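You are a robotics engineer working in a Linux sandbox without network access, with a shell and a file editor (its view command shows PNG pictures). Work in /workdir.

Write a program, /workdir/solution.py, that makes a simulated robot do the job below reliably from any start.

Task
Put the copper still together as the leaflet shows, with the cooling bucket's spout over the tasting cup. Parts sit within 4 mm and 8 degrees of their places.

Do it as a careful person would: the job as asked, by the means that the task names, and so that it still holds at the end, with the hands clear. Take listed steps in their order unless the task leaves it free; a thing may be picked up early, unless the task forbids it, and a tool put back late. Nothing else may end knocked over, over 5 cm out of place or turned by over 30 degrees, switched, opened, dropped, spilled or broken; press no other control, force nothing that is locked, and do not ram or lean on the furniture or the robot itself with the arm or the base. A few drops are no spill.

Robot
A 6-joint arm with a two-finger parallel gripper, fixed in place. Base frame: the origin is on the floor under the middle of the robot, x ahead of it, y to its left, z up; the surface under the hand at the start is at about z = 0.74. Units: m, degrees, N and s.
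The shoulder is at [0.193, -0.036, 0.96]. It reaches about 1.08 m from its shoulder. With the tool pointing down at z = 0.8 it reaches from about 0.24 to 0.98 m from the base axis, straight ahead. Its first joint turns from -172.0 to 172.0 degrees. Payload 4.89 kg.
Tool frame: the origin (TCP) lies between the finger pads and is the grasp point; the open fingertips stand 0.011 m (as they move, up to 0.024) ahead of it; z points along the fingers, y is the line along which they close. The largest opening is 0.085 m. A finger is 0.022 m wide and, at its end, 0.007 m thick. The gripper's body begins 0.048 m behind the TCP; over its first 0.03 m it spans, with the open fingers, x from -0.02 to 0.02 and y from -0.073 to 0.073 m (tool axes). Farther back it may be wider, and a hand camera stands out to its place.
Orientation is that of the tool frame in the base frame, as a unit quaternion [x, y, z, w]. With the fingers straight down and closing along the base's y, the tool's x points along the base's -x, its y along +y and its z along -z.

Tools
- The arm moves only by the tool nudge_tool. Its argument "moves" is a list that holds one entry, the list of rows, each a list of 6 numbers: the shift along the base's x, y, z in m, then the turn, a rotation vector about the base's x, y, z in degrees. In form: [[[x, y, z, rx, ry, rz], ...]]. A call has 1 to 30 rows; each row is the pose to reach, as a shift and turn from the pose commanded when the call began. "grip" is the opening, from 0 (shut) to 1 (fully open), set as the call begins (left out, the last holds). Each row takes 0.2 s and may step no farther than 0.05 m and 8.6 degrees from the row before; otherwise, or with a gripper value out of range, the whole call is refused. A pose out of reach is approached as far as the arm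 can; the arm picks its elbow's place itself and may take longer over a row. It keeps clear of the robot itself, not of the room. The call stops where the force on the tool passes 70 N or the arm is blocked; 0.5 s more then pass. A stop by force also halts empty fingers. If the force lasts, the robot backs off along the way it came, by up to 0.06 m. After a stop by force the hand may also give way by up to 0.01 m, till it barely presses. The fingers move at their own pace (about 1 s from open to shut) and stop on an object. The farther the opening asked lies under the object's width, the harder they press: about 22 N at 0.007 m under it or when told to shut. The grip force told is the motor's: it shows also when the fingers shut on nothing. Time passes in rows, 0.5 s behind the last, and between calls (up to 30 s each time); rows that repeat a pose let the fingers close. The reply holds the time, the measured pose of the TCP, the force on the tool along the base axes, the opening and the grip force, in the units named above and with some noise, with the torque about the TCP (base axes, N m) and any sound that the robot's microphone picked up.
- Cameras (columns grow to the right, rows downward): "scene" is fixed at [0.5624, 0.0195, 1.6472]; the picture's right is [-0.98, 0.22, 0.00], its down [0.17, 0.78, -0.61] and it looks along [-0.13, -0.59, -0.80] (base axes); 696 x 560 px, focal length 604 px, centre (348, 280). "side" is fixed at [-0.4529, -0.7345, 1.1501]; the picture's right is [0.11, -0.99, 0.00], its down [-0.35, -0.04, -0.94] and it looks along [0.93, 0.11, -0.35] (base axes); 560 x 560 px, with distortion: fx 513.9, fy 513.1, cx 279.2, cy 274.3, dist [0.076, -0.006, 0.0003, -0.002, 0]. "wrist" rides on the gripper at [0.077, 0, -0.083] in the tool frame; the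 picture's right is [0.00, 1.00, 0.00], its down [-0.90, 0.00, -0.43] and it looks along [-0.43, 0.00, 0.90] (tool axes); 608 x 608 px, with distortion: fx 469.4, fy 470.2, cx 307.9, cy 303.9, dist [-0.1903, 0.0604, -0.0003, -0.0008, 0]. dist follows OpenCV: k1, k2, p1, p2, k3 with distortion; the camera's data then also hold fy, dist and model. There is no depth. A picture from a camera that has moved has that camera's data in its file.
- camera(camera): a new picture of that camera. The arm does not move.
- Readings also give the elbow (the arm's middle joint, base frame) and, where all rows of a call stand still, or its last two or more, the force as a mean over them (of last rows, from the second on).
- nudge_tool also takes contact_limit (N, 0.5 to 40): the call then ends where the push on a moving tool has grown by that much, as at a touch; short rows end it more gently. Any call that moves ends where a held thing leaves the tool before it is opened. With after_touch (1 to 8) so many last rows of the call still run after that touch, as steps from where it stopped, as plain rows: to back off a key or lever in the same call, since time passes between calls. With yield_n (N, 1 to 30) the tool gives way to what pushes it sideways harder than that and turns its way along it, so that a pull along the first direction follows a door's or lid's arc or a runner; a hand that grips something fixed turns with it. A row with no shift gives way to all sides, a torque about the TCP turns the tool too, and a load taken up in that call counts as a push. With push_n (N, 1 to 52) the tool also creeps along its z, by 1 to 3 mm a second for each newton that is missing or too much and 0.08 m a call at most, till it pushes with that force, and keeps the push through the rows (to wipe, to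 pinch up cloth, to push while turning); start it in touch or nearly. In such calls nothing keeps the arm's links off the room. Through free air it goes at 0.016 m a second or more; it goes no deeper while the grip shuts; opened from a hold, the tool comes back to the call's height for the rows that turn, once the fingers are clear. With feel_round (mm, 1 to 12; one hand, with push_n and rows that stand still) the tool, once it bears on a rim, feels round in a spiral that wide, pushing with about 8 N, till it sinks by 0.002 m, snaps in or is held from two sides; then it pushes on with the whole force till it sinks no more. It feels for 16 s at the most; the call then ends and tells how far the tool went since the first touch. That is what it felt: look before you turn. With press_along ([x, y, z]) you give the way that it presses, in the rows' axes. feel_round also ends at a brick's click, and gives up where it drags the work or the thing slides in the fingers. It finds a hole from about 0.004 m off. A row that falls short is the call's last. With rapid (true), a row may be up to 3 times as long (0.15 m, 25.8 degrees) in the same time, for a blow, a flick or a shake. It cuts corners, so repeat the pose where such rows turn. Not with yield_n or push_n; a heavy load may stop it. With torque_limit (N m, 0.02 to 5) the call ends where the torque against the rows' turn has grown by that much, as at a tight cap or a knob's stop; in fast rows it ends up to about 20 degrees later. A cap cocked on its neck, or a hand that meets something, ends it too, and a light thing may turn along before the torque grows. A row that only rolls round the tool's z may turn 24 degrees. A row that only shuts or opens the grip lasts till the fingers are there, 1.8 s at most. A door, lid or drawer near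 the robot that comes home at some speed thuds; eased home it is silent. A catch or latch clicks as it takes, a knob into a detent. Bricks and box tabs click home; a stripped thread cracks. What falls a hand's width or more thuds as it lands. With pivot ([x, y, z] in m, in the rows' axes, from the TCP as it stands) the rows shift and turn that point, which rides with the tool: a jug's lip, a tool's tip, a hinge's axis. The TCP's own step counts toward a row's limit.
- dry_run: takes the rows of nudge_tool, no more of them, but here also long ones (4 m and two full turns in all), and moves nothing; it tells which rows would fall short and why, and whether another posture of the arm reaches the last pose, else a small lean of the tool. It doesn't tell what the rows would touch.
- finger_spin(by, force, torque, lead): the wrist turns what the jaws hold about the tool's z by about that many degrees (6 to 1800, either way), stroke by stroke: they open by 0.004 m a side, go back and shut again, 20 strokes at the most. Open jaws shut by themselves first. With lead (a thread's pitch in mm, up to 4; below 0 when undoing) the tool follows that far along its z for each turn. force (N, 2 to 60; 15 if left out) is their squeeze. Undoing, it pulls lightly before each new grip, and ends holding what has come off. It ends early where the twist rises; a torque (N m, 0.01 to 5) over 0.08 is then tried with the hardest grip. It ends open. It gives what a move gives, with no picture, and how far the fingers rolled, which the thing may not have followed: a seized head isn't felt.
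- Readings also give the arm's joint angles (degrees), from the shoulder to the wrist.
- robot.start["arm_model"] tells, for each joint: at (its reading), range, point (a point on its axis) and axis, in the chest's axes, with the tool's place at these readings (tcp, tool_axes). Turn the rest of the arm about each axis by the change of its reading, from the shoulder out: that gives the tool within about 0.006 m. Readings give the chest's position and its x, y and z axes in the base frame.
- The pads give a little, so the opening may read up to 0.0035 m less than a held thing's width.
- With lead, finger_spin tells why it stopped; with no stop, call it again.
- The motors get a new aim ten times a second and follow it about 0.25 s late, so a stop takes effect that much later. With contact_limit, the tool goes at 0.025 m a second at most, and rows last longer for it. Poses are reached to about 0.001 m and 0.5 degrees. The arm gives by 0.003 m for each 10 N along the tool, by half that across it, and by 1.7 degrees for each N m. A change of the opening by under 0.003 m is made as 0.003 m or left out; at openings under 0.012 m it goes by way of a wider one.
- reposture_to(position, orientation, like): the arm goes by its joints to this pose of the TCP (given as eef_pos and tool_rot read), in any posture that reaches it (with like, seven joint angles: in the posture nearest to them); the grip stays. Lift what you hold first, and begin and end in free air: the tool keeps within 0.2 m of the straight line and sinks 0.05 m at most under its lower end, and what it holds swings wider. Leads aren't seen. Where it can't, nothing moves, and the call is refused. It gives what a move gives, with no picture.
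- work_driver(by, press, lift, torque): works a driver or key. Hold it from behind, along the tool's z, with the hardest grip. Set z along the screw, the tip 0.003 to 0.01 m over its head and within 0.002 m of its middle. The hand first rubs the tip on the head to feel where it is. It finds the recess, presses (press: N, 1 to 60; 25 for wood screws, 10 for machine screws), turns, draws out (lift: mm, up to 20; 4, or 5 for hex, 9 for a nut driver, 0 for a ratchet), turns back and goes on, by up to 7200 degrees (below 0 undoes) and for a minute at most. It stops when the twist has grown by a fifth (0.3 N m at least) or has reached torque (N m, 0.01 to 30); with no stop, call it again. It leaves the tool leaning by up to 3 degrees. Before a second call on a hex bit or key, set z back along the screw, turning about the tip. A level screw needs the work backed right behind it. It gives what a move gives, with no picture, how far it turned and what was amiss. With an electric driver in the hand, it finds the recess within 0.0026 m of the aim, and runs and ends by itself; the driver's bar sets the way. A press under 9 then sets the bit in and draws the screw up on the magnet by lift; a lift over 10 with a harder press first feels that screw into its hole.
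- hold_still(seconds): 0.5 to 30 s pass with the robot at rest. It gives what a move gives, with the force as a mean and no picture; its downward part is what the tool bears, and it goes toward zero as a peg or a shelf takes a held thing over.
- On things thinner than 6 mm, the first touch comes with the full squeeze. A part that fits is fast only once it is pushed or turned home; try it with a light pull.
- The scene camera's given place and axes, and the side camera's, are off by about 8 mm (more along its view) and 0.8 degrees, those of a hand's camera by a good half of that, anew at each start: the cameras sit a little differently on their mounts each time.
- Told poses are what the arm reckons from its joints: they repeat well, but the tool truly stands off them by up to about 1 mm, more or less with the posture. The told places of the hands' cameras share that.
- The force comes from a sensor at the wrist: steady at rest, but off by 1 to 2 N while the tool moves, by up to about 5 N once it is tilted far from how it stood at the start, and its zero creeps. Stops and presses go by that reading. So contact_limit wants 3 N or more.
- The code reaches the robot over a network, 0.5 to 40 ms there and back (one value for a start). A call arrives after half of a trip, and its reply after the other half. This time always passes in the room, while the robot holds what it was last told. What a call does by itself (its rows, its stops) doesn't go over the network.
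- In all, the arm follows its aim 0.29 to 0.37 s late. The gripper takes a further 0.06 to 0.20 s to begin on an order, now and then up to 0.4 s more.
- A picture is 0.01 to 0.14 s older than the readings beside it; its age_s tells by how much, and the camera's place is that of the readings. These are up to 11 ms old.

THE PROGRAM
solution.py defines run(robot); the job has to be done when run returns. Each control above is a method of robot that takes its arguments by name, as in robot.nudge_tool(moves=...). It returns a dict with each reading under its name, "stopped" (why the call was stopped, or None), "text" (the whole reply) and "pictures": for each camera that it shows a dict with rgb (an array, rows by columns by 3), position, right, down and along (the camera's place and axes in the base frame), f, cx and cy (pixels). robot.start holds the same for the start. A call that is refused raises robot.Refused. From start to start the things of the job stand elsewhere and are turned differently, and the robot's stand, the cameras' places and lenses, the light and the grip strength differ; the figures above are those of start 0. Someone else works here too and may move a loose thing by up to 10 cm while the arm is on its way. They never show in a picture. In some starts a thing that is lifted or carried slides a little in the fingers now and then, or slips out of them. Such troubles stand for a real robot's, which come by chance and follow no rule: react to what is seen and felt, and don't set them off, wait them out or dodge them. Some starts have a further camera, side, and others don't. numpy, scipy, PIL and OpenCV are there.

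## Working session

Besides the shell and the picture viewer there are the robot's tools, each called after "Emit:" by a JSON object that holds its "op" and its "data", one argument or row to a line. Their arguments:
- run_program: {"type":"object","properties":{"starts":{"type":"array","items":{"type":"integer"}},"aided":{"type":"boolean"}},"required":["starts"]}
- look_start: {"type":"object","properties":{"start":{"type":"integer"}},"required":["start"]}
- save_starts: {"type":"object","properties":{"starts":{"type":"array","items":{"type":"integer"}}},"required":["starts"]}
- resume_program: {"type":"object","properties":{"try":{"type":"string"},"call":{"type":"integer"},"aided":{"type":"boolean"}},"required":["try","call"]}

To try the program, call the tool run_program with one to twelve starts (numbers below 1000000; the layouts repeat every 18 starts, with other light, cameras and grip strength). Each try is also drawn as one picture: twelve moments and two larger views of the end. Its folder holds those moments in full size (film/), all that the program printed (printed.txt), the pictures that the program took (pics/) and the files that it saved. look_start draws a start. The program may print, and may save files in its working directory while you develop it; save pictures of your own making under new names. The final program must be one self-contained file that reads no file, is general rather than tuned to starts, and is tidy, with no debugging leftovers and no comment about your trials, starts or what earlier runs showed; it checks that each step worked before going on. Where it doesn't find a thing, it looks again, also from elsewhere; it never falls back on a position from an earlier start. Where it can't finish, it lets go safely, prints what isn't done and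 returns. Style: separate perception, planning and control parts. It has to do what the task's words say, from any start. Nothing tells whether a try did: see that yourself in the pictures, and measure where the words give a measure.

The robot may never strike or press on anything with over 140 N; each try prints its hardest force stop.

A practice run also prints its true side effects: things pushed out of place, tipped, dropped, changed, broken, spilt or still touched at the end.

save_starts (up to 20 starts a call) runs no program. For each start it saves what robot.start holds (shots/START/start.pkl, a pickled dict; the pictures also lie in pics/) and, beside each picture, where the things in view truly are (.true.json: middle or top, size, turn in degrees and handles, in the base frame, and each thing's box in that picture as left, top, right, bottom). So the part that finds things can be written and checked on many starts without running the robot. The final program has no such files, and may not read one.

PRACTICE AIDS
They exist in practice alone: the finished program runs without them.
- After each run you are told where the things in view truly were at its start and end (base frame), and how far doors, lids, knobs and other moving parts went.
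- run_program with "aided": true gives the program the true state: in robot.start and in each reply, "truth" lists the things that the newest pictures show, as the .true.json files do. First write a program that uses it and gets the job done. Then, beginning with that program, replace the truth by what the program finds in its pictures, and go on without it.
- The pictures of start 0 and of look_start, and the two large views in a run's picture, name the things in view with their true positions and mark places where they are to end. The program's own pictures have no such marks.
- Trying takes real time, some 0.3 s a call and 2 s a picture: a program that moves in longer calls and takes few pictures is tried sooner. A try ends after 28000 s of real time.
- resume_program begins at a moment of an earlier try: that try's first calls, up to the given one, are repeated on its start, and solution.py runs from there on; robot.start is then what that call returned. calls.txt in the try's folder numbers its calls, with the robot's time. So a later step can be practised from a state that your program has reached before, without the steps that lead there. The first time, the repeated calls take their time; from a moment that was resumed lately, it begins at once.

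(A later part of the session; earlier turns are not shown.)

```bash
cd /workdir && cat src/e_world.py src/f_kin.py src/h_arm.py
```

```text
def steadiness(shape, down, angle):
    """How much a shape's centre rises, at the least, as it is tipped from resting on one side."""
    points = shape.cloud - shape.skin[:, :3].mean(axis=0)
    first, second = perpendiculars(down)
    tipped = unit([down + np.tan(np.radians(angle)) * (x * first + y * second)
                   for x, y, _ in map(direction, range(0, 360, 15))])
    return (points @ tipped.T).max(axis=0).min() - (points @ down).max()


@lru_cache(maxsize=None)
def rests(part):
    """The ways in which a part can rest on the table, upright first, as poses about its middle."""
    shape = part.shape
    faces = ConvexHull(shape.cloud - shape.skin[:, :3].mean(axis=0)).equations
    found = [-UP]
    for down in faces[np.argsort(-faces[:, 3]), :3]:
        alike = np.array([pose(yaw=angle)[:3, :3] @ down for angle in range(0, 360, part.period or 10)])
        if (np.max(alike @ np.array(found).T) < np.cos(np.radians(25))
                and steadiness(shape, down, 8) > -0.1 * MM):
            found.append(down)
    poses = []
    for down in found:
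        turn = pose(roll=180) if down[2] > 0.999 else twisted(
            np.eye(4), np.r_[0, 0, 0, turn_between(down, -UP)], np.zeros(3))
        middle = apply(turn, pivot_of(part))
        poses.append(shifted(turn, (-middle[0], -middle[1], -apply(turn, shape.cloud)[:, 2].min())))
    return poses


def pivot_of(part):
    """The point of a part about which it is turned in a search: on its axis, if it has one."""
    return part.shape.middle * (UP if part.shape.reach < 0.095 and part is not PIPE else 1)


def hosts(part):
    return (DOME, COIL) if part is PIPE else (part.host,)


def square(centre, half):
    return np.asarray(centre)[:2] + half * np.array([(-1, -1), (1, -1), (1, 1), (-1, 1)])


class World:
    """Where the things are, as far as the pictures have shown it."""

    SURE, LIKELY, HIGHEST_PERCH = 0.42, 0.3, 0.13

    def __init__(self):
        self.poses, self.seated, self.table = {}, set(), TableMap()

    def bodies(self, *without):
        return [(part.shape, place) for part, place in self.poses.items() if part not in without]

    def around(self, place, *without):
        """The bodies that are near enough to a place to hide it or be seen behind it."""
        return [(shape, other) for shape, other in self.bodies(*without)
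                if np.linalg.norm(apply(other, shape.middle) - place[:3, 3]) < shape.reach + 0.3]

    def move(self, part, place):
        """Set a thing's pose. The base takes along the parts that are seated on it."""
        for other in self.seated if part is BASE else ():
            self.poses[other] = place @ inverse(self.poses[BASE]) @ self.poses[other]
        self.poses[part] = place

    def forget(self, part):
        """Strike a thing off as no longer where it was. Returns that pose, if there is one."""
        self.seated.discard(part)
        return self.poses.pop(part, None)

    def same_place(self, part, place):
        """Whether a thing's middle is where it would be at another pose."""
        middles = [apply(other, pivot_of(part)) for other in (place, self.poses[part])]
        return np.linalg.norm(middles[0] - middles[1]) < 5 * MM

    def next_part(self):
        return next((part for part in STEPS if part not in self.seated), None)

    def topmost(self, part):
        """The seated part that has to come off before a part can be got at, or else that part."""
        return next((self.topmost(other) for other in COVERS.get(part, ()) if other in self.seated),
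                    part)

    def ideal(self, part):
        """The pose that a part has in a still without play."""
        if part is BASE:
            return self.poses[BASE]
        return self.ideal(part.host) @ pose(np.array(part.seat) * MM)

    def seat(self, part):
        """The pose for a part: in its host, and as near to the ideal as the play allows."""
        ideal, seat, points = self.ideal(part), np.array(part.seat) * MM, []
        for host in hosts(part):
            due = apply(self.ideal(host), seat)[:2]
            point = apply(self.poses[host], seat)[:2] if host in self.seated else due
            offset = due - point
            points.append(point + unit(offset) * min(0.6 * np.linalg.norm(offset), 0.8 * MM))
        if part is PIPE:
            span = points[1] - points[0]
            start = (points[0] + points[1] - PIPE_SPAN * MM * unit(span)) / 2
            return pose((*start, ideal[2, 3]), heading(span))
        return pose((*points[0], ideal[2, 3]), yaw_of(ideal))

    def in_seat(self, part, place):
        seat = self.seat(part)
        turn = wrap(yaw_of(place) - yaw_of(seat), part.period) if part.period > 90 else 0.0
        return (np.linalg.norm(place[:3, 3] - seat[:3, 3]) < 3 * MM
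                and abs(turn) < 5 and tilt_of(place) < 4)

    def rate(self, part, place, views):
        return likeness(part.shape, place, views, self.around(place, part))

    def refine(self, part, place, views, freedom=None, spreads=(4, 2.5, 1.5, 1.0, 0.7)):
        """Fit a part to the views; by default it may slide and turn as it does on a table."""
        if freedom is None:
            freedom = SLIDE_AND_TURN if part.period or tilt_of(place) > 10 else SLIDE
        return fit(part.shape, place, views, freedom, self.around(place, part), spreads)

    def follow(self, part, views, limit=np.inf):
        """Whether a thing is about where it was. If so, its pose is updated, by a limit at most."""
        before = self.poses[part]
        place = self.refine(part, before, views)
        found = (self.rate(part, place, views) or 0.0) > self.LIKELY
        if found:
            self.move(part, blend(before, place, min(1.0, limit / (apart(before, place) + 1e-9))))
        return found

    def shows(self, part, views):
        """Whether one of the views would show enough of a thing that is where it is thought to be."""
        place = self.poses[part]
        points = apply(place, spread_sample(part.shape.skin, 40)[:, :3])
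        others, enough = self.around(place, part), 0.3 if part is BASE else 0.7
        return any(view.sees(points, others).mean() > enough for view in views)

    def misses(self, part, views):
        """Whether the views show that a thing is not where it was thought to be."""
        if part not in self.poses or not self.shows(part, views):
            return False
        score = self.rate(part, self.poses[part], views)
        return score is not None and score < 0.15 and not self.follow(part, views)

    def sits(self, part, views):
        """Whether the views show a part level in its seat. If so, its pose is set there."""
        seat = self.seat(part)
        turn = wrap(yaw_of(self.poses[part]) - yaw_of(seat), part.period) if part.period else 0.0
        level = self.refine(part, seat @ pose(yaw=turn), views)
        free = self.refine(part, level, views, ANY_WAY, (6, 4, 2.5, 1.5, 1.0, 0.7))
        score, rival = (self.rate(part, place, views) or 0.0 for place in (level, free))
        found = score > max(self.SURE, 0.85 * rival) and self.in_seat(part, level) and (
            part is not BUCKET or shows_turn(part.shape, level, views, self.around(level, part)))
        if found:
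            self.poses[part] = level
        return found

    def attempt(self, part, start, views, freedom=None, spreads=(4, 2, 1)):
        """A fit of a part from a starting pose, with its score."""
        place = self.refine(part, start, views, freedom, spreads=spreads)
        sunk = apply(place, part.shape.cloud)[:, 2].min() < TABLE - 3 * MM
        return 0.0 if sunk else self.rate(part, place, views) or 0.0, place

    def examine(self, part, views):
        """Fit a part in whatever way it leans or is turned over. Returns whether it is there."""
        shape, place, pivot = part.shape, self.poses[part], pivot_of(part)
        clues = [Evidence(view, self.around(place, part)) for view in views]
        starts = [place, place @ pose(pivot, roll=180) @ pose(-pivot)]
        if part in (BUCKET, COIL, TRIVET):
            spin = np.array([0, 0, 0, 0, 0, np.radians(part.period / 2)])
            starts = [align(shape, start, clues, spin, pivot, start[:3, :3]) for start in starts]
        resting, settled = best_of(self.attempt(part, start, views, spreads=(4, 2.5, 1.5, 1.0, 0.7))
                                   for start in (place, starts[0]))
        starts += [align(shape, start, clues, np.array([0.012, 0.012, 0.02, 0.5, 0.5, 0.5]), pivot)
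                   for start in (place, *starts)]
        score, free = best_of(self.attempt(part, start, views, ANY_WAY, (6, 4, 2.5, 1.5, 1.0, 0.7))
                              for start in starts)
        self.poses[part] = settled if resting > 0.95 * score else free
        return max(score, resting) > self.SURE

    def pick_out(self, part, votes, clues, fallen=False):
        """The best of the poses that the votes suggest for a part, with its score."""
        shape, pivot, large = part.shape, pivot_of(part), part.shape.reach > 0.12
        ways = rests(part) if fallen else rests(part)[:1]
        if part is PIPE:
            ways = [shifted(ways[0], 12 * MM * UP), *ways[1:]]
        guesses = []
        for rest in ways:
            on_end = abs(rest[2, 2]) > 0.99
            spins = on_end and part in (BUCKET, COIL)
            period = 1 if spins else part.period or 1 if on_end else 360
            peaks = votes.peaks(shape, rest, range(0, period, 6 if large else 12), 4)
            guesses += [(score, place, np.radians(part.period / 2) if spins else 0.15)
                        for score, place in peaks]
        options = [(0.0, None)]
        for _, place, turn in sorted(guesses, key=lambda guess: -guess[0])[:10 if fallen else 4]:
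            views = [clue.view for clue in clues if clue.view.inside(
                clue.view.project(apply(place, shape.middle)), -600 * shape.reach)]
            level = align(shape, place, clues, np.array([0.012, 0.012, 0, 0, 0, turn]), pivot)
            options.append(self.attempt(part, level, views,
                                        spreads=(8, 5, 3, 2, 1) if large else (4, 2, 1)))
            if not large and 0.05 < options[-1][0] < 0.7 > best_of(options)[0]:
                lean = 0.5 * fallen
                raised = align(shape, level, clues, np.array([0.01, 0.01, 0.025, lean, lean, lean]),
                               pivot)
                score, raised = self.attempt(part, raised, views, ANY_WAY)
                options.append((score - 0.1, raised))
            if best_of(options)[0] > 0.72 and not large and not fallen:
                break
        return best_of(options)

    def search(self, parts, views, near=None, fallen=False, least=SURE):
        """Look for parts on the table, or near a point only. Returns those not found.

        A part that has fallen near that point is also sought on top of other things.
        """
        area, height = self.table.outline, 0.0
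        if near is not None:
            _, area = cv2.intersectConvexConvex(area, square(near, 0.25).astype(np.float32))
            height = self.HIGHEST_PERCH * fallen
        if area is None or len(area) < 3:
            return list(parts)
        clues = [Evidence(view, self.bodies()) for view in views]
        votes = Votes(clues, cv2.convexHull(area)[:, 0], max(p.shape.reach for p in parts) + 0.02,
                      height)
        for part in parts:
            score, place = self.pick_out(part, votes, clues, fallen)
            if score > least:
                self.poses[part] = place
        return [part for part in parts if part not in self.poses]


# ======================================================================================
# Planning
# ======================================================================================

def tool_pose(position, yaw, pitch=0.0):
    """A tool pose with the fingers down, or pitched from there toward the heading yaw.

    The hand camera stands on the side opposite to that heading.
    """
    return pose(position, yaw, 180 - pitch)


def backed(tool, distance):
    return shifted(tool, -distance * tool[:3, 2])


class Kinematics:
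    """The arm's geometry, read from its model.

    A posture is (swing, reach, height, pitch, splay, roll): the first joint's angle, the place of
    the wrist in the arm's plane, and the three angles of the tool against that plane (radians).
    Postures at which the arm has failed to arrive are barred from then on.
    """

    MAST = np.array([-0.093, -0.171])

    def __init__(self, start):
        model = start["arm_model"]
        points, axes = np.array(model["point"]), np.array(model["axis"])
        chest = np.array(start["chest position"])
        side = unit(axes[1])
        self.centre = points[0] + chest
        self.offset = (points[5] - points[0]) @ side
        self.upper, self.fore = (np.linalg.norm(np.cross(b - a, side))
                                 for a, b in ((points[1], points[3]), (points[3], points[4])))
        self.span = self.upper + self.fore - 0.01
        self.wrist = abs((points[6] - points[5]) @ axes[5])
        self.hand = (np.array(model["tcp"]) - points[5]) @ axes[6]
        self.roll_limit = np.radians(model["range"][6][1] - 5)
        self.barred = []

    def posture(self, tool):
        """The posture for a tool pose, or one for each of an array of them."""
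        forward = tool[..., :3, 2]
        x, y, z = np.moveaxis(tool[..., :3, 3] - self.hand * forward - self.centre, -1, 0)
        swing = np.arctan2(y, x) - np.arcsin(self.offset / np.maximum(np.hypot(x, y), 0.2))
        cos, sin = np.cos(swing), np.sin(swing)
        out = cos[..., None] * tool[..., 0, :3] + sin[..., None] * tool[..., 1, :3]
        side = cos[..., None] * tool[..., 1, :3] - sin[..., None] * tool[..., 0, :3]
        pitch = np.arctan2(out[..., 2], -forward[..., 2])
        return np.array([swing, x * cos + y * sin - self.wrist * np.cos(pitch),
                         z - self.wrist * np.sin(pitch), pitch,
                         np.arcsin(np.clip(side[..., 2], -1, 1)),
                         np.arctan2(side[..., 0], side[..., 1])])

    def elbow(self, reach, height):
        """The elbow's place in the arm's plane."""
        span = np.hypot(reach, height)
        rise = np.arctan2(height, reach) + np.arccos(
            np.clip((span ** 2 + self.upper ** 2 - self.fore ** 2) / (2 * span * self.upper), -1, 1))
        return self.upper * np.cos(rise), self.upper * np.sin(rise)

    def off_mast(self, swing, reach, height):
        """How far the upper arm and the forearm keep from the mast on the robot's stand."""
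        x, y = self.MAST - self.centre[:2]
        out, side = x * np.cos(swing) + y * np.sin(swing), y * np.cos(swing) - x * np.sin(swing)
        elbow, _ = self.elbow(reach, height)
        upper, fore = (out - np.clip(out, np.minimum(elbow, end), np.maximum(elbow, end))
                       for end in (0.0, reach))
        return np.minimum(np.hypot(upper, side - self.offset), np.hypot(fore, side)) - 0.1

    def strain(self, tool):
        """A cost for tool poses that is infinite where the arm doesn't reach them with ease."""
        swing, reach, height, pitch, splay, roll = posture = self.posture(tool)
        span = np.hypot(reach, height)
        easy = ((reach > 0.14) & (0.26 < span) & (span < self.span) & (np.abs(swing) < 2.1)
                & (-0.95 < pitch) & (pitch < 1.62) & (-0.85 < splay) & (splay < 1.15)
                & (np.abs(roll) < self.roll_limit) & (self.off_mast(swing, reach, height) > 0.01)
                & (np.linalg.norm(tool[..., :2, 3] - self.centre[:2], axis=-1) > 0.24))
        for barred in self.barred:
            easy &= np.abs((posture.T - barred) * (2, 8, 8, 1, 1, 0.5)).T.max(axis=0) > 0.2
        return np.where(easy, np.exp((span - self.span) / 0.015) + splay ** 2 + 0.04 * roll ** 2,
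                        np.inf)

    def raised(self, posture, level):
        """The posture with the TCP at least at a level, drawn in if it wouldn't reach there."""
        result = posture.copy()
        result[2] += max(level - self.tool(posture)[2, 3], 0.0)
        result[1] = min(result[1], np.sqrt(max(self.span ** 2 - result[2] ** 2, 0.02)))
        return result

    @staticmethod
    def effort(begin, end):
        """The length of the way between two postures, with turns counted as lengths too."""
        swing, reach, height, pitch, splay, roll = np.abs(end - begin)
        shift = np.linalg.norm([swing * (max(begin[1], end[1]) + 0.2), reach, height])
        return max(shift + 0.25 * np.hypot(pitch, splay),
                   0.3 * (abs((end - begin)[0] - (end - begin)[5]) + np.hypot(pitch, splay)))

    def tool(self, posture):
        swing, reach, height, pitch, splay, roll = posture
        hub = (reach + self.wrist * np.cos(pitch), self.offset, height + self.wrist * np.sin(pitch))
        turn = pose(hub, 0, 180 - np.degrees(pitch), -np.degrees(splay))
        return (pose(self.centre, np.degrees(swing)) @ turn
                @ pose((0, 0, self.hand), np.degrees(roll)))

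    def links(self, posture):
        """Centres of balls, 5.5 cm in radius, that cover the arm from the elbow to the hand."""
        swing, reach, height, pitch, splay, _ = posture
        elbow = np.insert(self.elbow(reach, height), 1, 0.0)
        wrist, side = np.array([reach, 0, height]), np.array([0, self.offset, 0])
        across = np.array([np.cos(pitch), 0, np.sin(pitch)])
        hub = wrist + side + self.wrist * across
        forward = np.array([np.sin(pitch) * np.cos(splay), np.sin(splay),
                            -np.cos(pitch) * np.cos(splay)])
        balls = np.vstack([np.linspace(elbow, wrist, 8), np.linspace(elbow, elbow + 1.2 * side, 4),
                           np.linspace(wrist - 0.1 * side, wrist + side, 4),
                           np.linspace(wrist + side - 0.015 * across, hub, 3),
                           np.linspace(hub - 0.015 * forward, hub + 0.07 * forward, 3)])
        return apply(pose(self.centre, np.degrees(swing)), balls)


# ======================================================================================
# Control
# ======================================================================================

class Mishap(Exception):
    """A step didn't go as planned and has to be begun again."""


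class Stuck(Exception):
    """The job can't go on."""


class Arm:
    """The robot's motions and readings."""

    STRIDE = 0.034

    def __init__(self, robot):
        self.robot, self.camera, self.kinematics = robot, Camera(), Kinematics(robot.start)
        self.read(robot.start)

    def read(self, reply):
        self.tool = pose(reply["eef_pos"])
        self.tool[:3, :3] = Rotation.from_quat(reply["tool_rot"]).as_matrix()
        self.gap, self.squeeze = reply["finger_gap"], reply["finger_force"]

    def look(self):
        view = View(self.robot.camera(camera="wrist")["pictures"]["wrist"], self.camera, self.gap)
        self.tool = view.tool
        return view

    def run(self, tools, **options):
        """Go through tool poses. Returns why the robot stopped, if it did."""
        for batch in np.array_split(np.array(tools), 1 + (len(tools) - 1) // 30):
            rows = [[*(tool[:3, 3] - self.tool[:3, 3]),
                     *np.degrees(rotation_between(self.tool, tool))] for tool in batch]
            try:
                reply = self.robot.nudge_tool(moves=[np.round(rows, 5).tolist()], **options)
            except self.robot.Refused as refusal:
                raise Mishap(f"a move was refused: {refusal}") from refusal
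            self.read(reply)
            if reply["stopped"]:
                return reply["stopped"]
        return None

    def glide(self, way, effort, stride=STRIDE):
        """Follow a way, a function from 0..1 to tool poses, starting and stopping gently."""
        pieces = 1 + int(effort / stride / 17)
        steps = np.linspace(0, 1, 3 + int(1.5 * effort / stride / pieces))[1:]
        shares = [*(steps ** 2 * (3 - 2 * steps)), 1.0]
        for piece in range(pieces):
            tools = [way((piece + share) / pieces) for share in shares]
            stopped = self.run(tools)
            if stopped:
                raise Mishap(stopped)
            if apart(self.tool, tools[-1]) > 0.015:
                self.kinematics.barred.append(self.kinematics.posture(way(1.0)))
                raise Mishap("the arm fell short")

    def travel(self, route):
        for begin, end in zip(route, route[1:]):
            effort = self.kinematics.effort(begin, end)
            if effort > 0.5 * MM:
                self.glide(lambda share: self.kinematics.tool(begin + share * (end - begin)), effort)

    def line(self, goal, stride=0.02):
        start = self.tool
        self.glide(lambda share: blend(start, goal, share), apart(start, goal), stride)

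    def feel(self, goal, stride, limit):
        """Go slowly in a straight line, stopping at a touch. Returns whether it stopped."""
        shares = np.linspace(0, 1, 2 + int(apart(self.tool, goal) / stride))[1:]
        tools = [blend(self.tool, goal, share) for share in shares]
        return self.run([*tools, goal], contact_limit=limit) is not None

    def grip(self, gap):
        self.run([self.tool] * 3, grip=float(np.clip(gap / OPEN, 0, 1)))
```

```bash
cd /workdir && cat src/g_plan.py
```

```text
OPEN = 0.085
PLAY = 0.012
APPROACH = (0.0, 0.02, 0.045, 0.08, 0.13)
TIGHT = 3.5 * MM
HOVER = 0.025


def box_distances(boxes, points, far):
    """For each box, how far the nearest point is from it; negative if one lies inside."""
    middles, halves = (boxes[:, :3] + boxes[:, 3:]) / 2, (boxes[:, 3:] - boxes[:, :3]) / 2
    for axis in (2, 0, 1):
        points = points[(points[:, axis] > boxes[:, axis].min() - far)
                        & (points[:, axis] < boxes[:, 3 + axis].max() + far)]
    x, y, z = (np.abs(points[:, k] - middles[:, k, None]) - halves[:, k, None] for k in range(3))
    outside = np.sqrt(np.maximum(x, 0) ** 2 + np.maximum(y, 0) ** 2 + np.maximum(z, 0) ** 2)
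    return np.min(outside + np.minimum(np.maximum(np.maximum(x, y), z), 0), axis=1, initial=far)


def hand_at(gap):
    return hand_boxes(round(min(gap, OPEN) / MM)) * MM


def headroom(boxes, upward):
    """How high the hand's boxes are over the table, given the row of its pose that tells heights.

    The pads, for which a touch of the table is harmless, count as higher than they are.
    """
    middles, halves = (boxes[:, :3] + boxes[:, 3:]) / 2, (boxes[:, 3:] - boxes[:, :3]) / 2
    heights = upward[..., 3:] + upward[..., :3] @ middles.T - np.abs(upward[..., :3]) @ halves.T
    heights[..., :2] += 2.8 * MM
    return heights.min(axis=-1) - TABLE


def slant(upward):
    """A cost for a tool that doesn't point straight down, given the same row."""
    return 10 * (1 + upward[..., 2])


def attitude_cost(upward, width):
    """The cost of a pinching tool's slant; infinite where the hand would meet the table."""
    height = np.minimum(*(headroom(hand_at(gap), upward) for gap in (width, width + PLAY)))
    return np.where(height > TIGHT, slant(upward), np.inf)


@lru_cache(maxsize=None)
def grasps(handle):
    """The tool poses in a part's frame that pinch a handle, with their costs."""
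    line = np.linspace(handle.start, handle.end, 21) * MM
    length, tip = np.linalg.norm(line[-1] - line[0]), fingertip(handle.width * MM)
    middles = np.array([(side * MM, 0, tip - depth * MM) for side in (0, -4, 4, -7, 7)
                        for depth in (-2, 0, 1, 2, 3, 4, 7, 10, 14, 19)])
    holds, costs = [], []
    for closing in map(unit, handle.closings):
        first = unit(np.cross(closing, np.cross(line[0] - line[-1], closing)) * 1e-3
                     + closing[2] * closing - UP)
        for angle in np.radians(range(0, 360, 10)):
            forward = np.cos(angle) * first + np.sin(angle) * np.cross(closing, first)
            hold = np.eye(4)
            hold[:3, :3] = np.c_[np.cross(closing, forward), closing, forward]
            x, _, z = np.moveaxis((line - line[10]) @ hold[:3, :3] + middles[:, None], -1, 0)
            on_pad = (np.abs(x) < 10 * MM) & (z < tip - MM) & (z > tip - 36 * MM)
            for middle, across, along, on in zip(middles, x, z, on_pad):
                touch = length * on.mean()
                if touch >= 4 * MM:
                    holds.append(shifted(hold, line[10] - hold[:3, :3] @ middle))
                    costs.append(5 * np.exp(-touch / (5 * MM)) + 0.03 * abs(middle[0]) / MM
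                                 + 2.5 * np.exp((along[on].mean() - tip) / (4 * MM))
                                 + 2.5 * np.exp((np.abs(across[on]).min() - 11 * MM) / (3 * MM)))
    return np.array(holds), np.array(costs) + handle.cost


def bulk_holds(part, place):
    """Holds that pinch a part round its middle from any side, the plainest first, with widths."""
    points = apply(place, part.shape.cloud)
    middle = apply(place, part.shape.skin[:, :3].mean(axis=0))
    for depth, side, pitch, yaw in product((7, 3), (0, 5, -5, 9, -9), (0, 15, -15, 30, -30),
                                           range(0, 360, 15)):
        tips = tool_pose(middle, yaw, pitch) @ pose((side * MM, 0, depth * MM))
        x, y, z = apply(inverse(tips), points).T
        between = y[(np.abs(x) < 11 * MM) & (z < 0)]
        if len(between) and (width := np.ptp(between)) + PLAY < OPEN:
            shift = pose((0, between.min() + width / 2, -fingertip(width)))
            yield inverse(place) @ tips @ shift, width


def fits_hand(part, hold, width):
    """Whether the hand keeps clear of the part as it comes, open, and as it pinches it."""
    points = apply(inverse(hold), part.shape.cloud)
    return all(box_distances(hand_at(gap), points + back * UP, 2 * MM).min() > margin
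               for gap, back, margin in ((width + 2.5 * MM, 0, 0), (width + PLAY, 0, 1.5 * MM),
                                         (width + PLAY, 0.015, MM), (width + PLAY, 0.035, MM)))


def copies(period):
    return np.array([pose(yaw=angle) for angle in range(0, 360, period or 15)])


@dataclass
class Goals:
    """Poses for a part: each of some attitudes at each of some sites, which keep heights."""

    attitudes: np.ndarray
    rise: float
    sites: np.ndarray = field(default_factory=lambda: np.eye(4)[None])

    @property
    def tilt(self):
        return tilt_of(self.attitudes[0])

    def floor(self, holds, width):
        """For each hold, a cost that no tool pose for these goals is under."""
        return np.min([attitude_cost(row @ holds, width) for row in self.attitudes[:, 2]], axis=0)

    def poses(self, hold, width):
        """The goals that come into question for a hold."""
        costs = attitude_cost(self.attitudes[:, 2] @ hold, width)
        return (self.sites[:, None] @ self.attitudes[costs < costs.min() + 1]).reshape(-1, 4, 4)


def put_down_goals(part, tilt, sites):
    """Ways to leave a part on the table, first those that bring it nearest to standing upright.

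    The tilt is the one that it has lain at.
    """
    def rank(rest):
        shaky = steadiness(part.shape, -rest[2, :3], 15) < -0.25 * MM
        return shaky, max(tilt_of(rest) - tilt, 0) + tilt_of(rest)

    for rest in sorted(rests(part), key=rank):
        turns = np.eye(4)[None] if tilt_of(rest) < 5 else copies(part.period)
        yield Goals(shifted(rest, TABLE * UP) @ turns, HOVER, sites)


def hover_over(part):
    """How high over its seat a part is brought before it is lowered into it."""
    return part.depth * MM + 0.03


def rise_from(part, place):
    """How far a part has to be lifted to come free."""
    lowest = apply(place, part.shape.cloud)[:, 2].min()
    return 0.04 if lowest < TABLE + 0.015 else max(0.04, part.depth * MM + 0.02)


class Space:
    """The room that the arm has among some bodies."""

    FAR = 0.03

    def __init__(self, kinematics, bodies):
        self.kinematics = kinematics
        self.clouds = [(apply(place, shape.middle), shape.reach, apply(place, shape.cloud))
                       for shape, place in bodies]
        self.tree = cKDTree(np.vstack([np.zeros((1, 3)), *(cloud for *_, cloud in self.clouds)]))

    def room(self, tool, gap, load=None):
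        """The least clearance of the arm, the hand and its load, which is points in the tool frame.

        The pads, whose place is known best, count as farther off than they are.
        """
        boxes, centre = hand_at(gap), apply(tool, (0.02, 0, -0.06))
        near = [cloud for middle, reach, cloud in self.clouds
                if np.linalg.norm(middle - centre) < reach + 0.16]
        hand = box_distances(boxes, apply(inverse(tool), np.vstack([np.zeros((1, 3)), *near])),
                             self.FAR)
        hand[:2] *= 2
        links = self.kinematics.links(self.kinematics.posture(tool))
        room = min(hand.min(), headroom(boxes, tool[2]), self.distance(links, 0.06 + self.FAR) - 0.06)
        return room if load is None else min(room, self.distance(apply(tool, load), self.FAR))

    def distance(self, points, far):
        return min(self.tree.query(points, distance_upper_bound=far)[0].min(), far,
                   points[:, 2].min() - TABLE)

    def best_tool(self, tools, width, rise, bound=np.inf, extra=0.0):
        """Of tool poses at which to take or leave a part, the best one's cost and index.

        The hand needs room to come or go along its fingers, open, and to rise with the part.
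        """
        stations = np.repeat(tools[None], len(APPROACH) + 4, axis=0)
        stations[:len(APPROACH), :, :3, 3] -= np.multiply.outer(APPROACH, tools[:, :3, 2])
        stations[len(APPROACH):, :, 2, 3] += np.linspace(0, rise, 4)[:, None]
        gaps = [width + PLAY] * len(APPROACH) + [width] * 4
        cheap = extra + slant(tools[:, 2]) + self.kinematics.strain(stations).max(axis=0)
        best = (bound, None)
        for index in np.argsort(cheap):
            if cheap[index] >= best[0] - 0.05:
                break
            cost = cheap[index]
            for tool, gap in zip(stations[:, index], gaps):
                room = self.room(tool, gap)
                cost = max(cost, cheap[index] + 4 * np.exp(-room / (5 * MM))
                           if room > TIGHT else np.inf)
                if cost >= best[0]:
                    break
            else:
                best = (cost, index)
        return best

    def plan_move(self, part, place, goals, rise=0.04, bound=26.0):
        """The best way to take a part for one of the goals: the hold and its width, or None."""
        start, options = Goals(place @ copies(part.period), rise), []
        for handle in part.handles:
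            (holds, costs), width = grasps(handle), handle.width * MM
            leave = goals.floor(holds, width)
            floor = costs + start.floor(holds, width) + leave
            options += [(floor[i], costs[i], leave[i], holds[i], width)
                        for i in np.flatnonzero(floor < bound)]
        plan, patience = None, 25
        for floor, cost, least, hold, width in sorted(options, key=lambda option: option[0]):
            if floor >= bound or not patience:
                break
            takes, leaves = start.poses(hold, width) @ hold, goals.poses(hold, width) @ hold
            strains = [self.kinematics.strain(tools).min() for tools in (takes, leaves)]
            if floor + sum(strains) >= bound or not fits_hand(part, hold, width):
                continue
            patience -= plan is not None
            take, index = self.best_tool(takes, width, start.rise, bound - cost - least)
            if index is None:
                continue
            leave, goal = self.best_tool(leaves, width, goals.rise, bound - cost - take)
            if goal is not None:
                bound, plan = cost + take + leave, (inverse(place) @ takes[index], width)
        return plan

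    def plan_rescue(self, part, place):
        """A hold, with its width, that gets a part out of a tight spot. None if there is none."""
        for hold, width in bulk_holds(part, place):
            tools = (place @ hold)[None]
            if self.best_tool(tools, width, 0.01)[1] is not None and fits_hand(part, hold, width):
                return hold, width
        return None

    def free_sites(self, outline, near, count=3):
        """Free places on the table, in easy reach and not far from a point, at all headings."""
        steps = np.arange(-1.0, 1.0, 0.03)
        spots = np.dstack(np.meshgrid(steps, steps)).reshape(-1, 2)
        edge = depth_inside(outline, spots)
        spots, edge = spots[edge > 0.08], edge[edge > 0.08]
        free, _ = cKDTree(self.tree.data[::5, :2]).query(spots)
        radius = np.linalg.norm(spots - self.kinematics.centre[:2], axis=1)
        costs = (np.linalg.norm(spots - near[:2], axis=1) + 8 * np.maximum(0.14 - free, 0)
                 + 4 * np.maximum(0.15 - edge, 0) + 3 * np.maximum(np.abs(radius - 0.62) - 0.08, 0))
        sites = []
        for _ in range(count if len(spots) else 0):
            spot = spots[costs.argmin()]
            sites += [pose((*spot, 0), yaw) for yaw in range(0, 360, 15)]
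            costs[np.linalg.norm(spots - spot, axis=1) < 0.1] += 0.3
        return np.array(sites)

    def way_out(self, tool, gap, load, rise):
        """The shift that frees the hand: straight up, unless it or its load lies under something."""
        def room(shift):
            way = [*np.linspace(0.25 * shift, shift, 6), *np.linspace(shift, shift + 0.12 * UP, 7)]
            return min(self.room(shifted(tool, step), gap, load) for step in way)

        if room(rise * UP) > min(self.room(tool, gap, load) - MM, 2 * MM):
            return rise * UP
        shifts = [length * direction(angle) + lift * UP for length in (0.03, 0.06)
                  for lift in (0.012, rise) for angle in range(0, 360, 30)]
        return max([rise * UP, *(shift for shift in shifts if np.isfinite(
            self.kinematics.strain(shifted(tool, shift))))], key=room)

    def arch(self, start, goal, gap, load):
        """Postures that lead up from one tool pose, over all that is in the way, down to another."""
        arm = self.kinematics
        first, last = arm.posture(start), arm.posture(goal)
        ends = [self.room(tool, gap, load) for tool in (start, goal)]
        far = np.linalg.norm(start[:2, 3] - goal[:2, 3]) > 0.08

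        def clear(begin, end, margin, floor=TABLE - 1):
            for posture in np.linspace(begin, end, 2 + int(arm.effort(begin, end) / 0.015)):
                tool = arm.tool(posture)
                lowest = min(headroom(hand_at(gap), tool[2]) + TABLE,
                             np.inf if load is None else apply(tool, load)[:, 2].min())
                if lowest < floor or self.room(tool, gap, load) < margin:
                    return False
            return True

        for level in np.arange(min(start[2, 3], goal[2, 3]), 1.3, 0.02):
            up, over = arm.raised(first, level), arm.raised(last, level)
            if (clear(up, over, 0.02, TABLE + 0.12 * far)
                    and clear(first, up, min(ends[0] - MM, 2 * MM))
                    and clear(over, last, min(ends[1] - MM, 2 * MM))):
                return [first, up, over, last]
        return None

    def route(self, start, goal, gap, load=None):
        """An arch from one tool pose to another, with steps aside at its ends if it needs them."""
        if direct := self.arch(start, goal, gap, load):
            return direct
        ends = [shifted(tool, self.way_out(tool, gap, load, 0.02)) for tool in (start, goal)]
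        middle = self.arch(*ends, gap, load)
        return middle and [self.kinematics.posture(start), *middle, self.kinematics.posture(goal)]

    def viewpoints(self, targets, distance, count, hiders, eyes, gap, load):
        """Tool poses from which the camera sees some points, from sides as different as may be."""
        middle, options = targets.mean(axis=0), []
        for yaw in range(0, 360, 30):
            for pitch in (-10, 5, 20, 35):
                tool = tool_pose((0, 0, 0), yaw, pitch)
                camera = tool @ TOLD_MOUNT
                eye = middle - distance * unit(camera[:3, 2] - 0.15 * camera[:3, 1])
                tool[:3, 3] = eye - camera[:3, 3]
                strain = self.kinematics.strain(tool)
                if np.isfinite(strain) and self.room(tool, gap, load) > 0.025:
                    depth, _ = cast(hiders, eye, unit(targets - eye))
                    hidden = np.mean(depth < np.linalg.norm(targets - eye, axis=1))
                    options.append((80 * hidden + 10 * (strain + slant(tool[2])), eye, tool))
        eyes, chosen = list(eyes), []
        while options and len(chosen) < count:
            _, eye, tool = options.pop(np.argmin([
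                cost - min([50, *(angle_between(eye - middle, other - middle) for other in eyes)])
                for cost, eye, _ in options]))
            eyes.append(eye)
            chosen.append(tool)
        return sorted(chosen, key=lambda tool: self.kinematics.posture(tool)[5])


def survey_stations(kinematics, rings, pitch):
    """Tool poses high over the table, in rings around the robot."""
    for radius in rings:
        for angle in np.arange(-150, 150, np.degrees(0.26 / (radius + 0.1))):
            tool = tool_pose((kinematics.centre + radius * direction(angle)) * (1, 1, 0)
                             + (TABLE + 0.37) * UP, angle, pitch)
            if np.isfinite(kinematics.strain(tool)):
                yield tool


@dataclass
class Load:
    """A part in the hand.

    It has the tool's pose in its frame, the pinched width, the tilt that it lay at and a count of
    the tries to seat it.
    """

    part: Part
    hold: np.ndarray
    width: float
    tilt: float
    tries: int = 0

    def place(self, tool):
        return tool @ inverse(self.hold)

    def points(self):
        return apply(inverse(self.hold), self.part.shape.cloud[::7])


class Planner:
    """Chooses what to take, how to hold it and where to leave it."""

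    def __init__(self, kinematics, world):
        self.kinematics, self.world = kinematics, world

    def space(self, *without):
        return Space(self.kinematics, self.world.bodies(*without))

    def seat_goals(self, part):
        return Goals(self.world.seat(part) @ copies(part.period), hover_over(part))

    def table_goals(self, part, place, tilt):
        sites = self.space(part).free_sites(self.world.table.outline, place[:3, 3])
        return put_down_goals(part, tilt, sites)

    def plan(self, part, place, onward=False):
        """How to take a part for its seat or else for the table: the hold and its width, or None.

        To go onward, it must at least end nearer to upright.
        """
        space, tilt = self.space(part), tilt_of(place)
        seat = [self.seat_goals(part)] if part is self.world.next_part() else []
        for goals in (*seat, *self.table_goals(part, place, tilt)):
            if onward and goals.tilt > max(tilt - 10, 5):
                break
            if plan := space.plan_move(part, place, goals, rise_from(part, place)):
                return plan
        return None

    def choose_hold(self, part):
        """What to take for a step, with the hold and its width: the part or one in its way."""
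        world = self.world
        first = world.topmost(part)
        middles = {other: apply(place, other.shape.middle) for other, place in world.poses.items()
                   if other in STEPS and other is not PIPE and other not in world.seated}
        spot = apply(world.poses[first], first.shape.middle)
        gaps = {other: np.linalg.norm(middle - spot) - other.shape.reach
                for other, middle in middles.items() if other is not first}
        for other in (first, *(other for other in sorted(gaps, key=gaps.get) if gaps[other] < 0.1)):
            place = world.poses[other]
            if plan := self.plan(other, place) or self.space(other).plan_rescue(other, place):
                return other, *plan
        return None

    def suited(self, load, tool, goals):
        """The goals that suit a load as it is held, the best first, each at another heading."""
        space, poses = self.space(), goals.poses(load.hold, load.width)
        tools = poses @ load.hold
        costs = 0.1 * np.array([np.linalg.norm(rotation_between(tool, other)) for other in tools])
        while (index := space.best_tool(tools, load.width, goals.rise, extra=costs)[1]) is not None:
            yield poses[index]
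            costs[np.sum(poses[:, :3, :3] * poses[index, :3, :3], axis=(1, 2)) > 2.6] = np.inf

    def choose_seat(self, load, tool):
        """The pose in its seat that suits a load as it is held, or None."""
        return next(self.suited(load, tool, self.seat_goals(load.part)), None)

    def choose_rest(self, load, tool):
        """A free place on the table for a load, at best one from which it can be taken onward."""
        for goals in self.table_goals(load.part, load.place(tool), load.tilt):
            if options := list(islice(self.suited(load, tool, goals), 8)):
                return next((goal for goal in options if self.plan(load.part, goal, onward=True)),
                            options[0])
        return None
```

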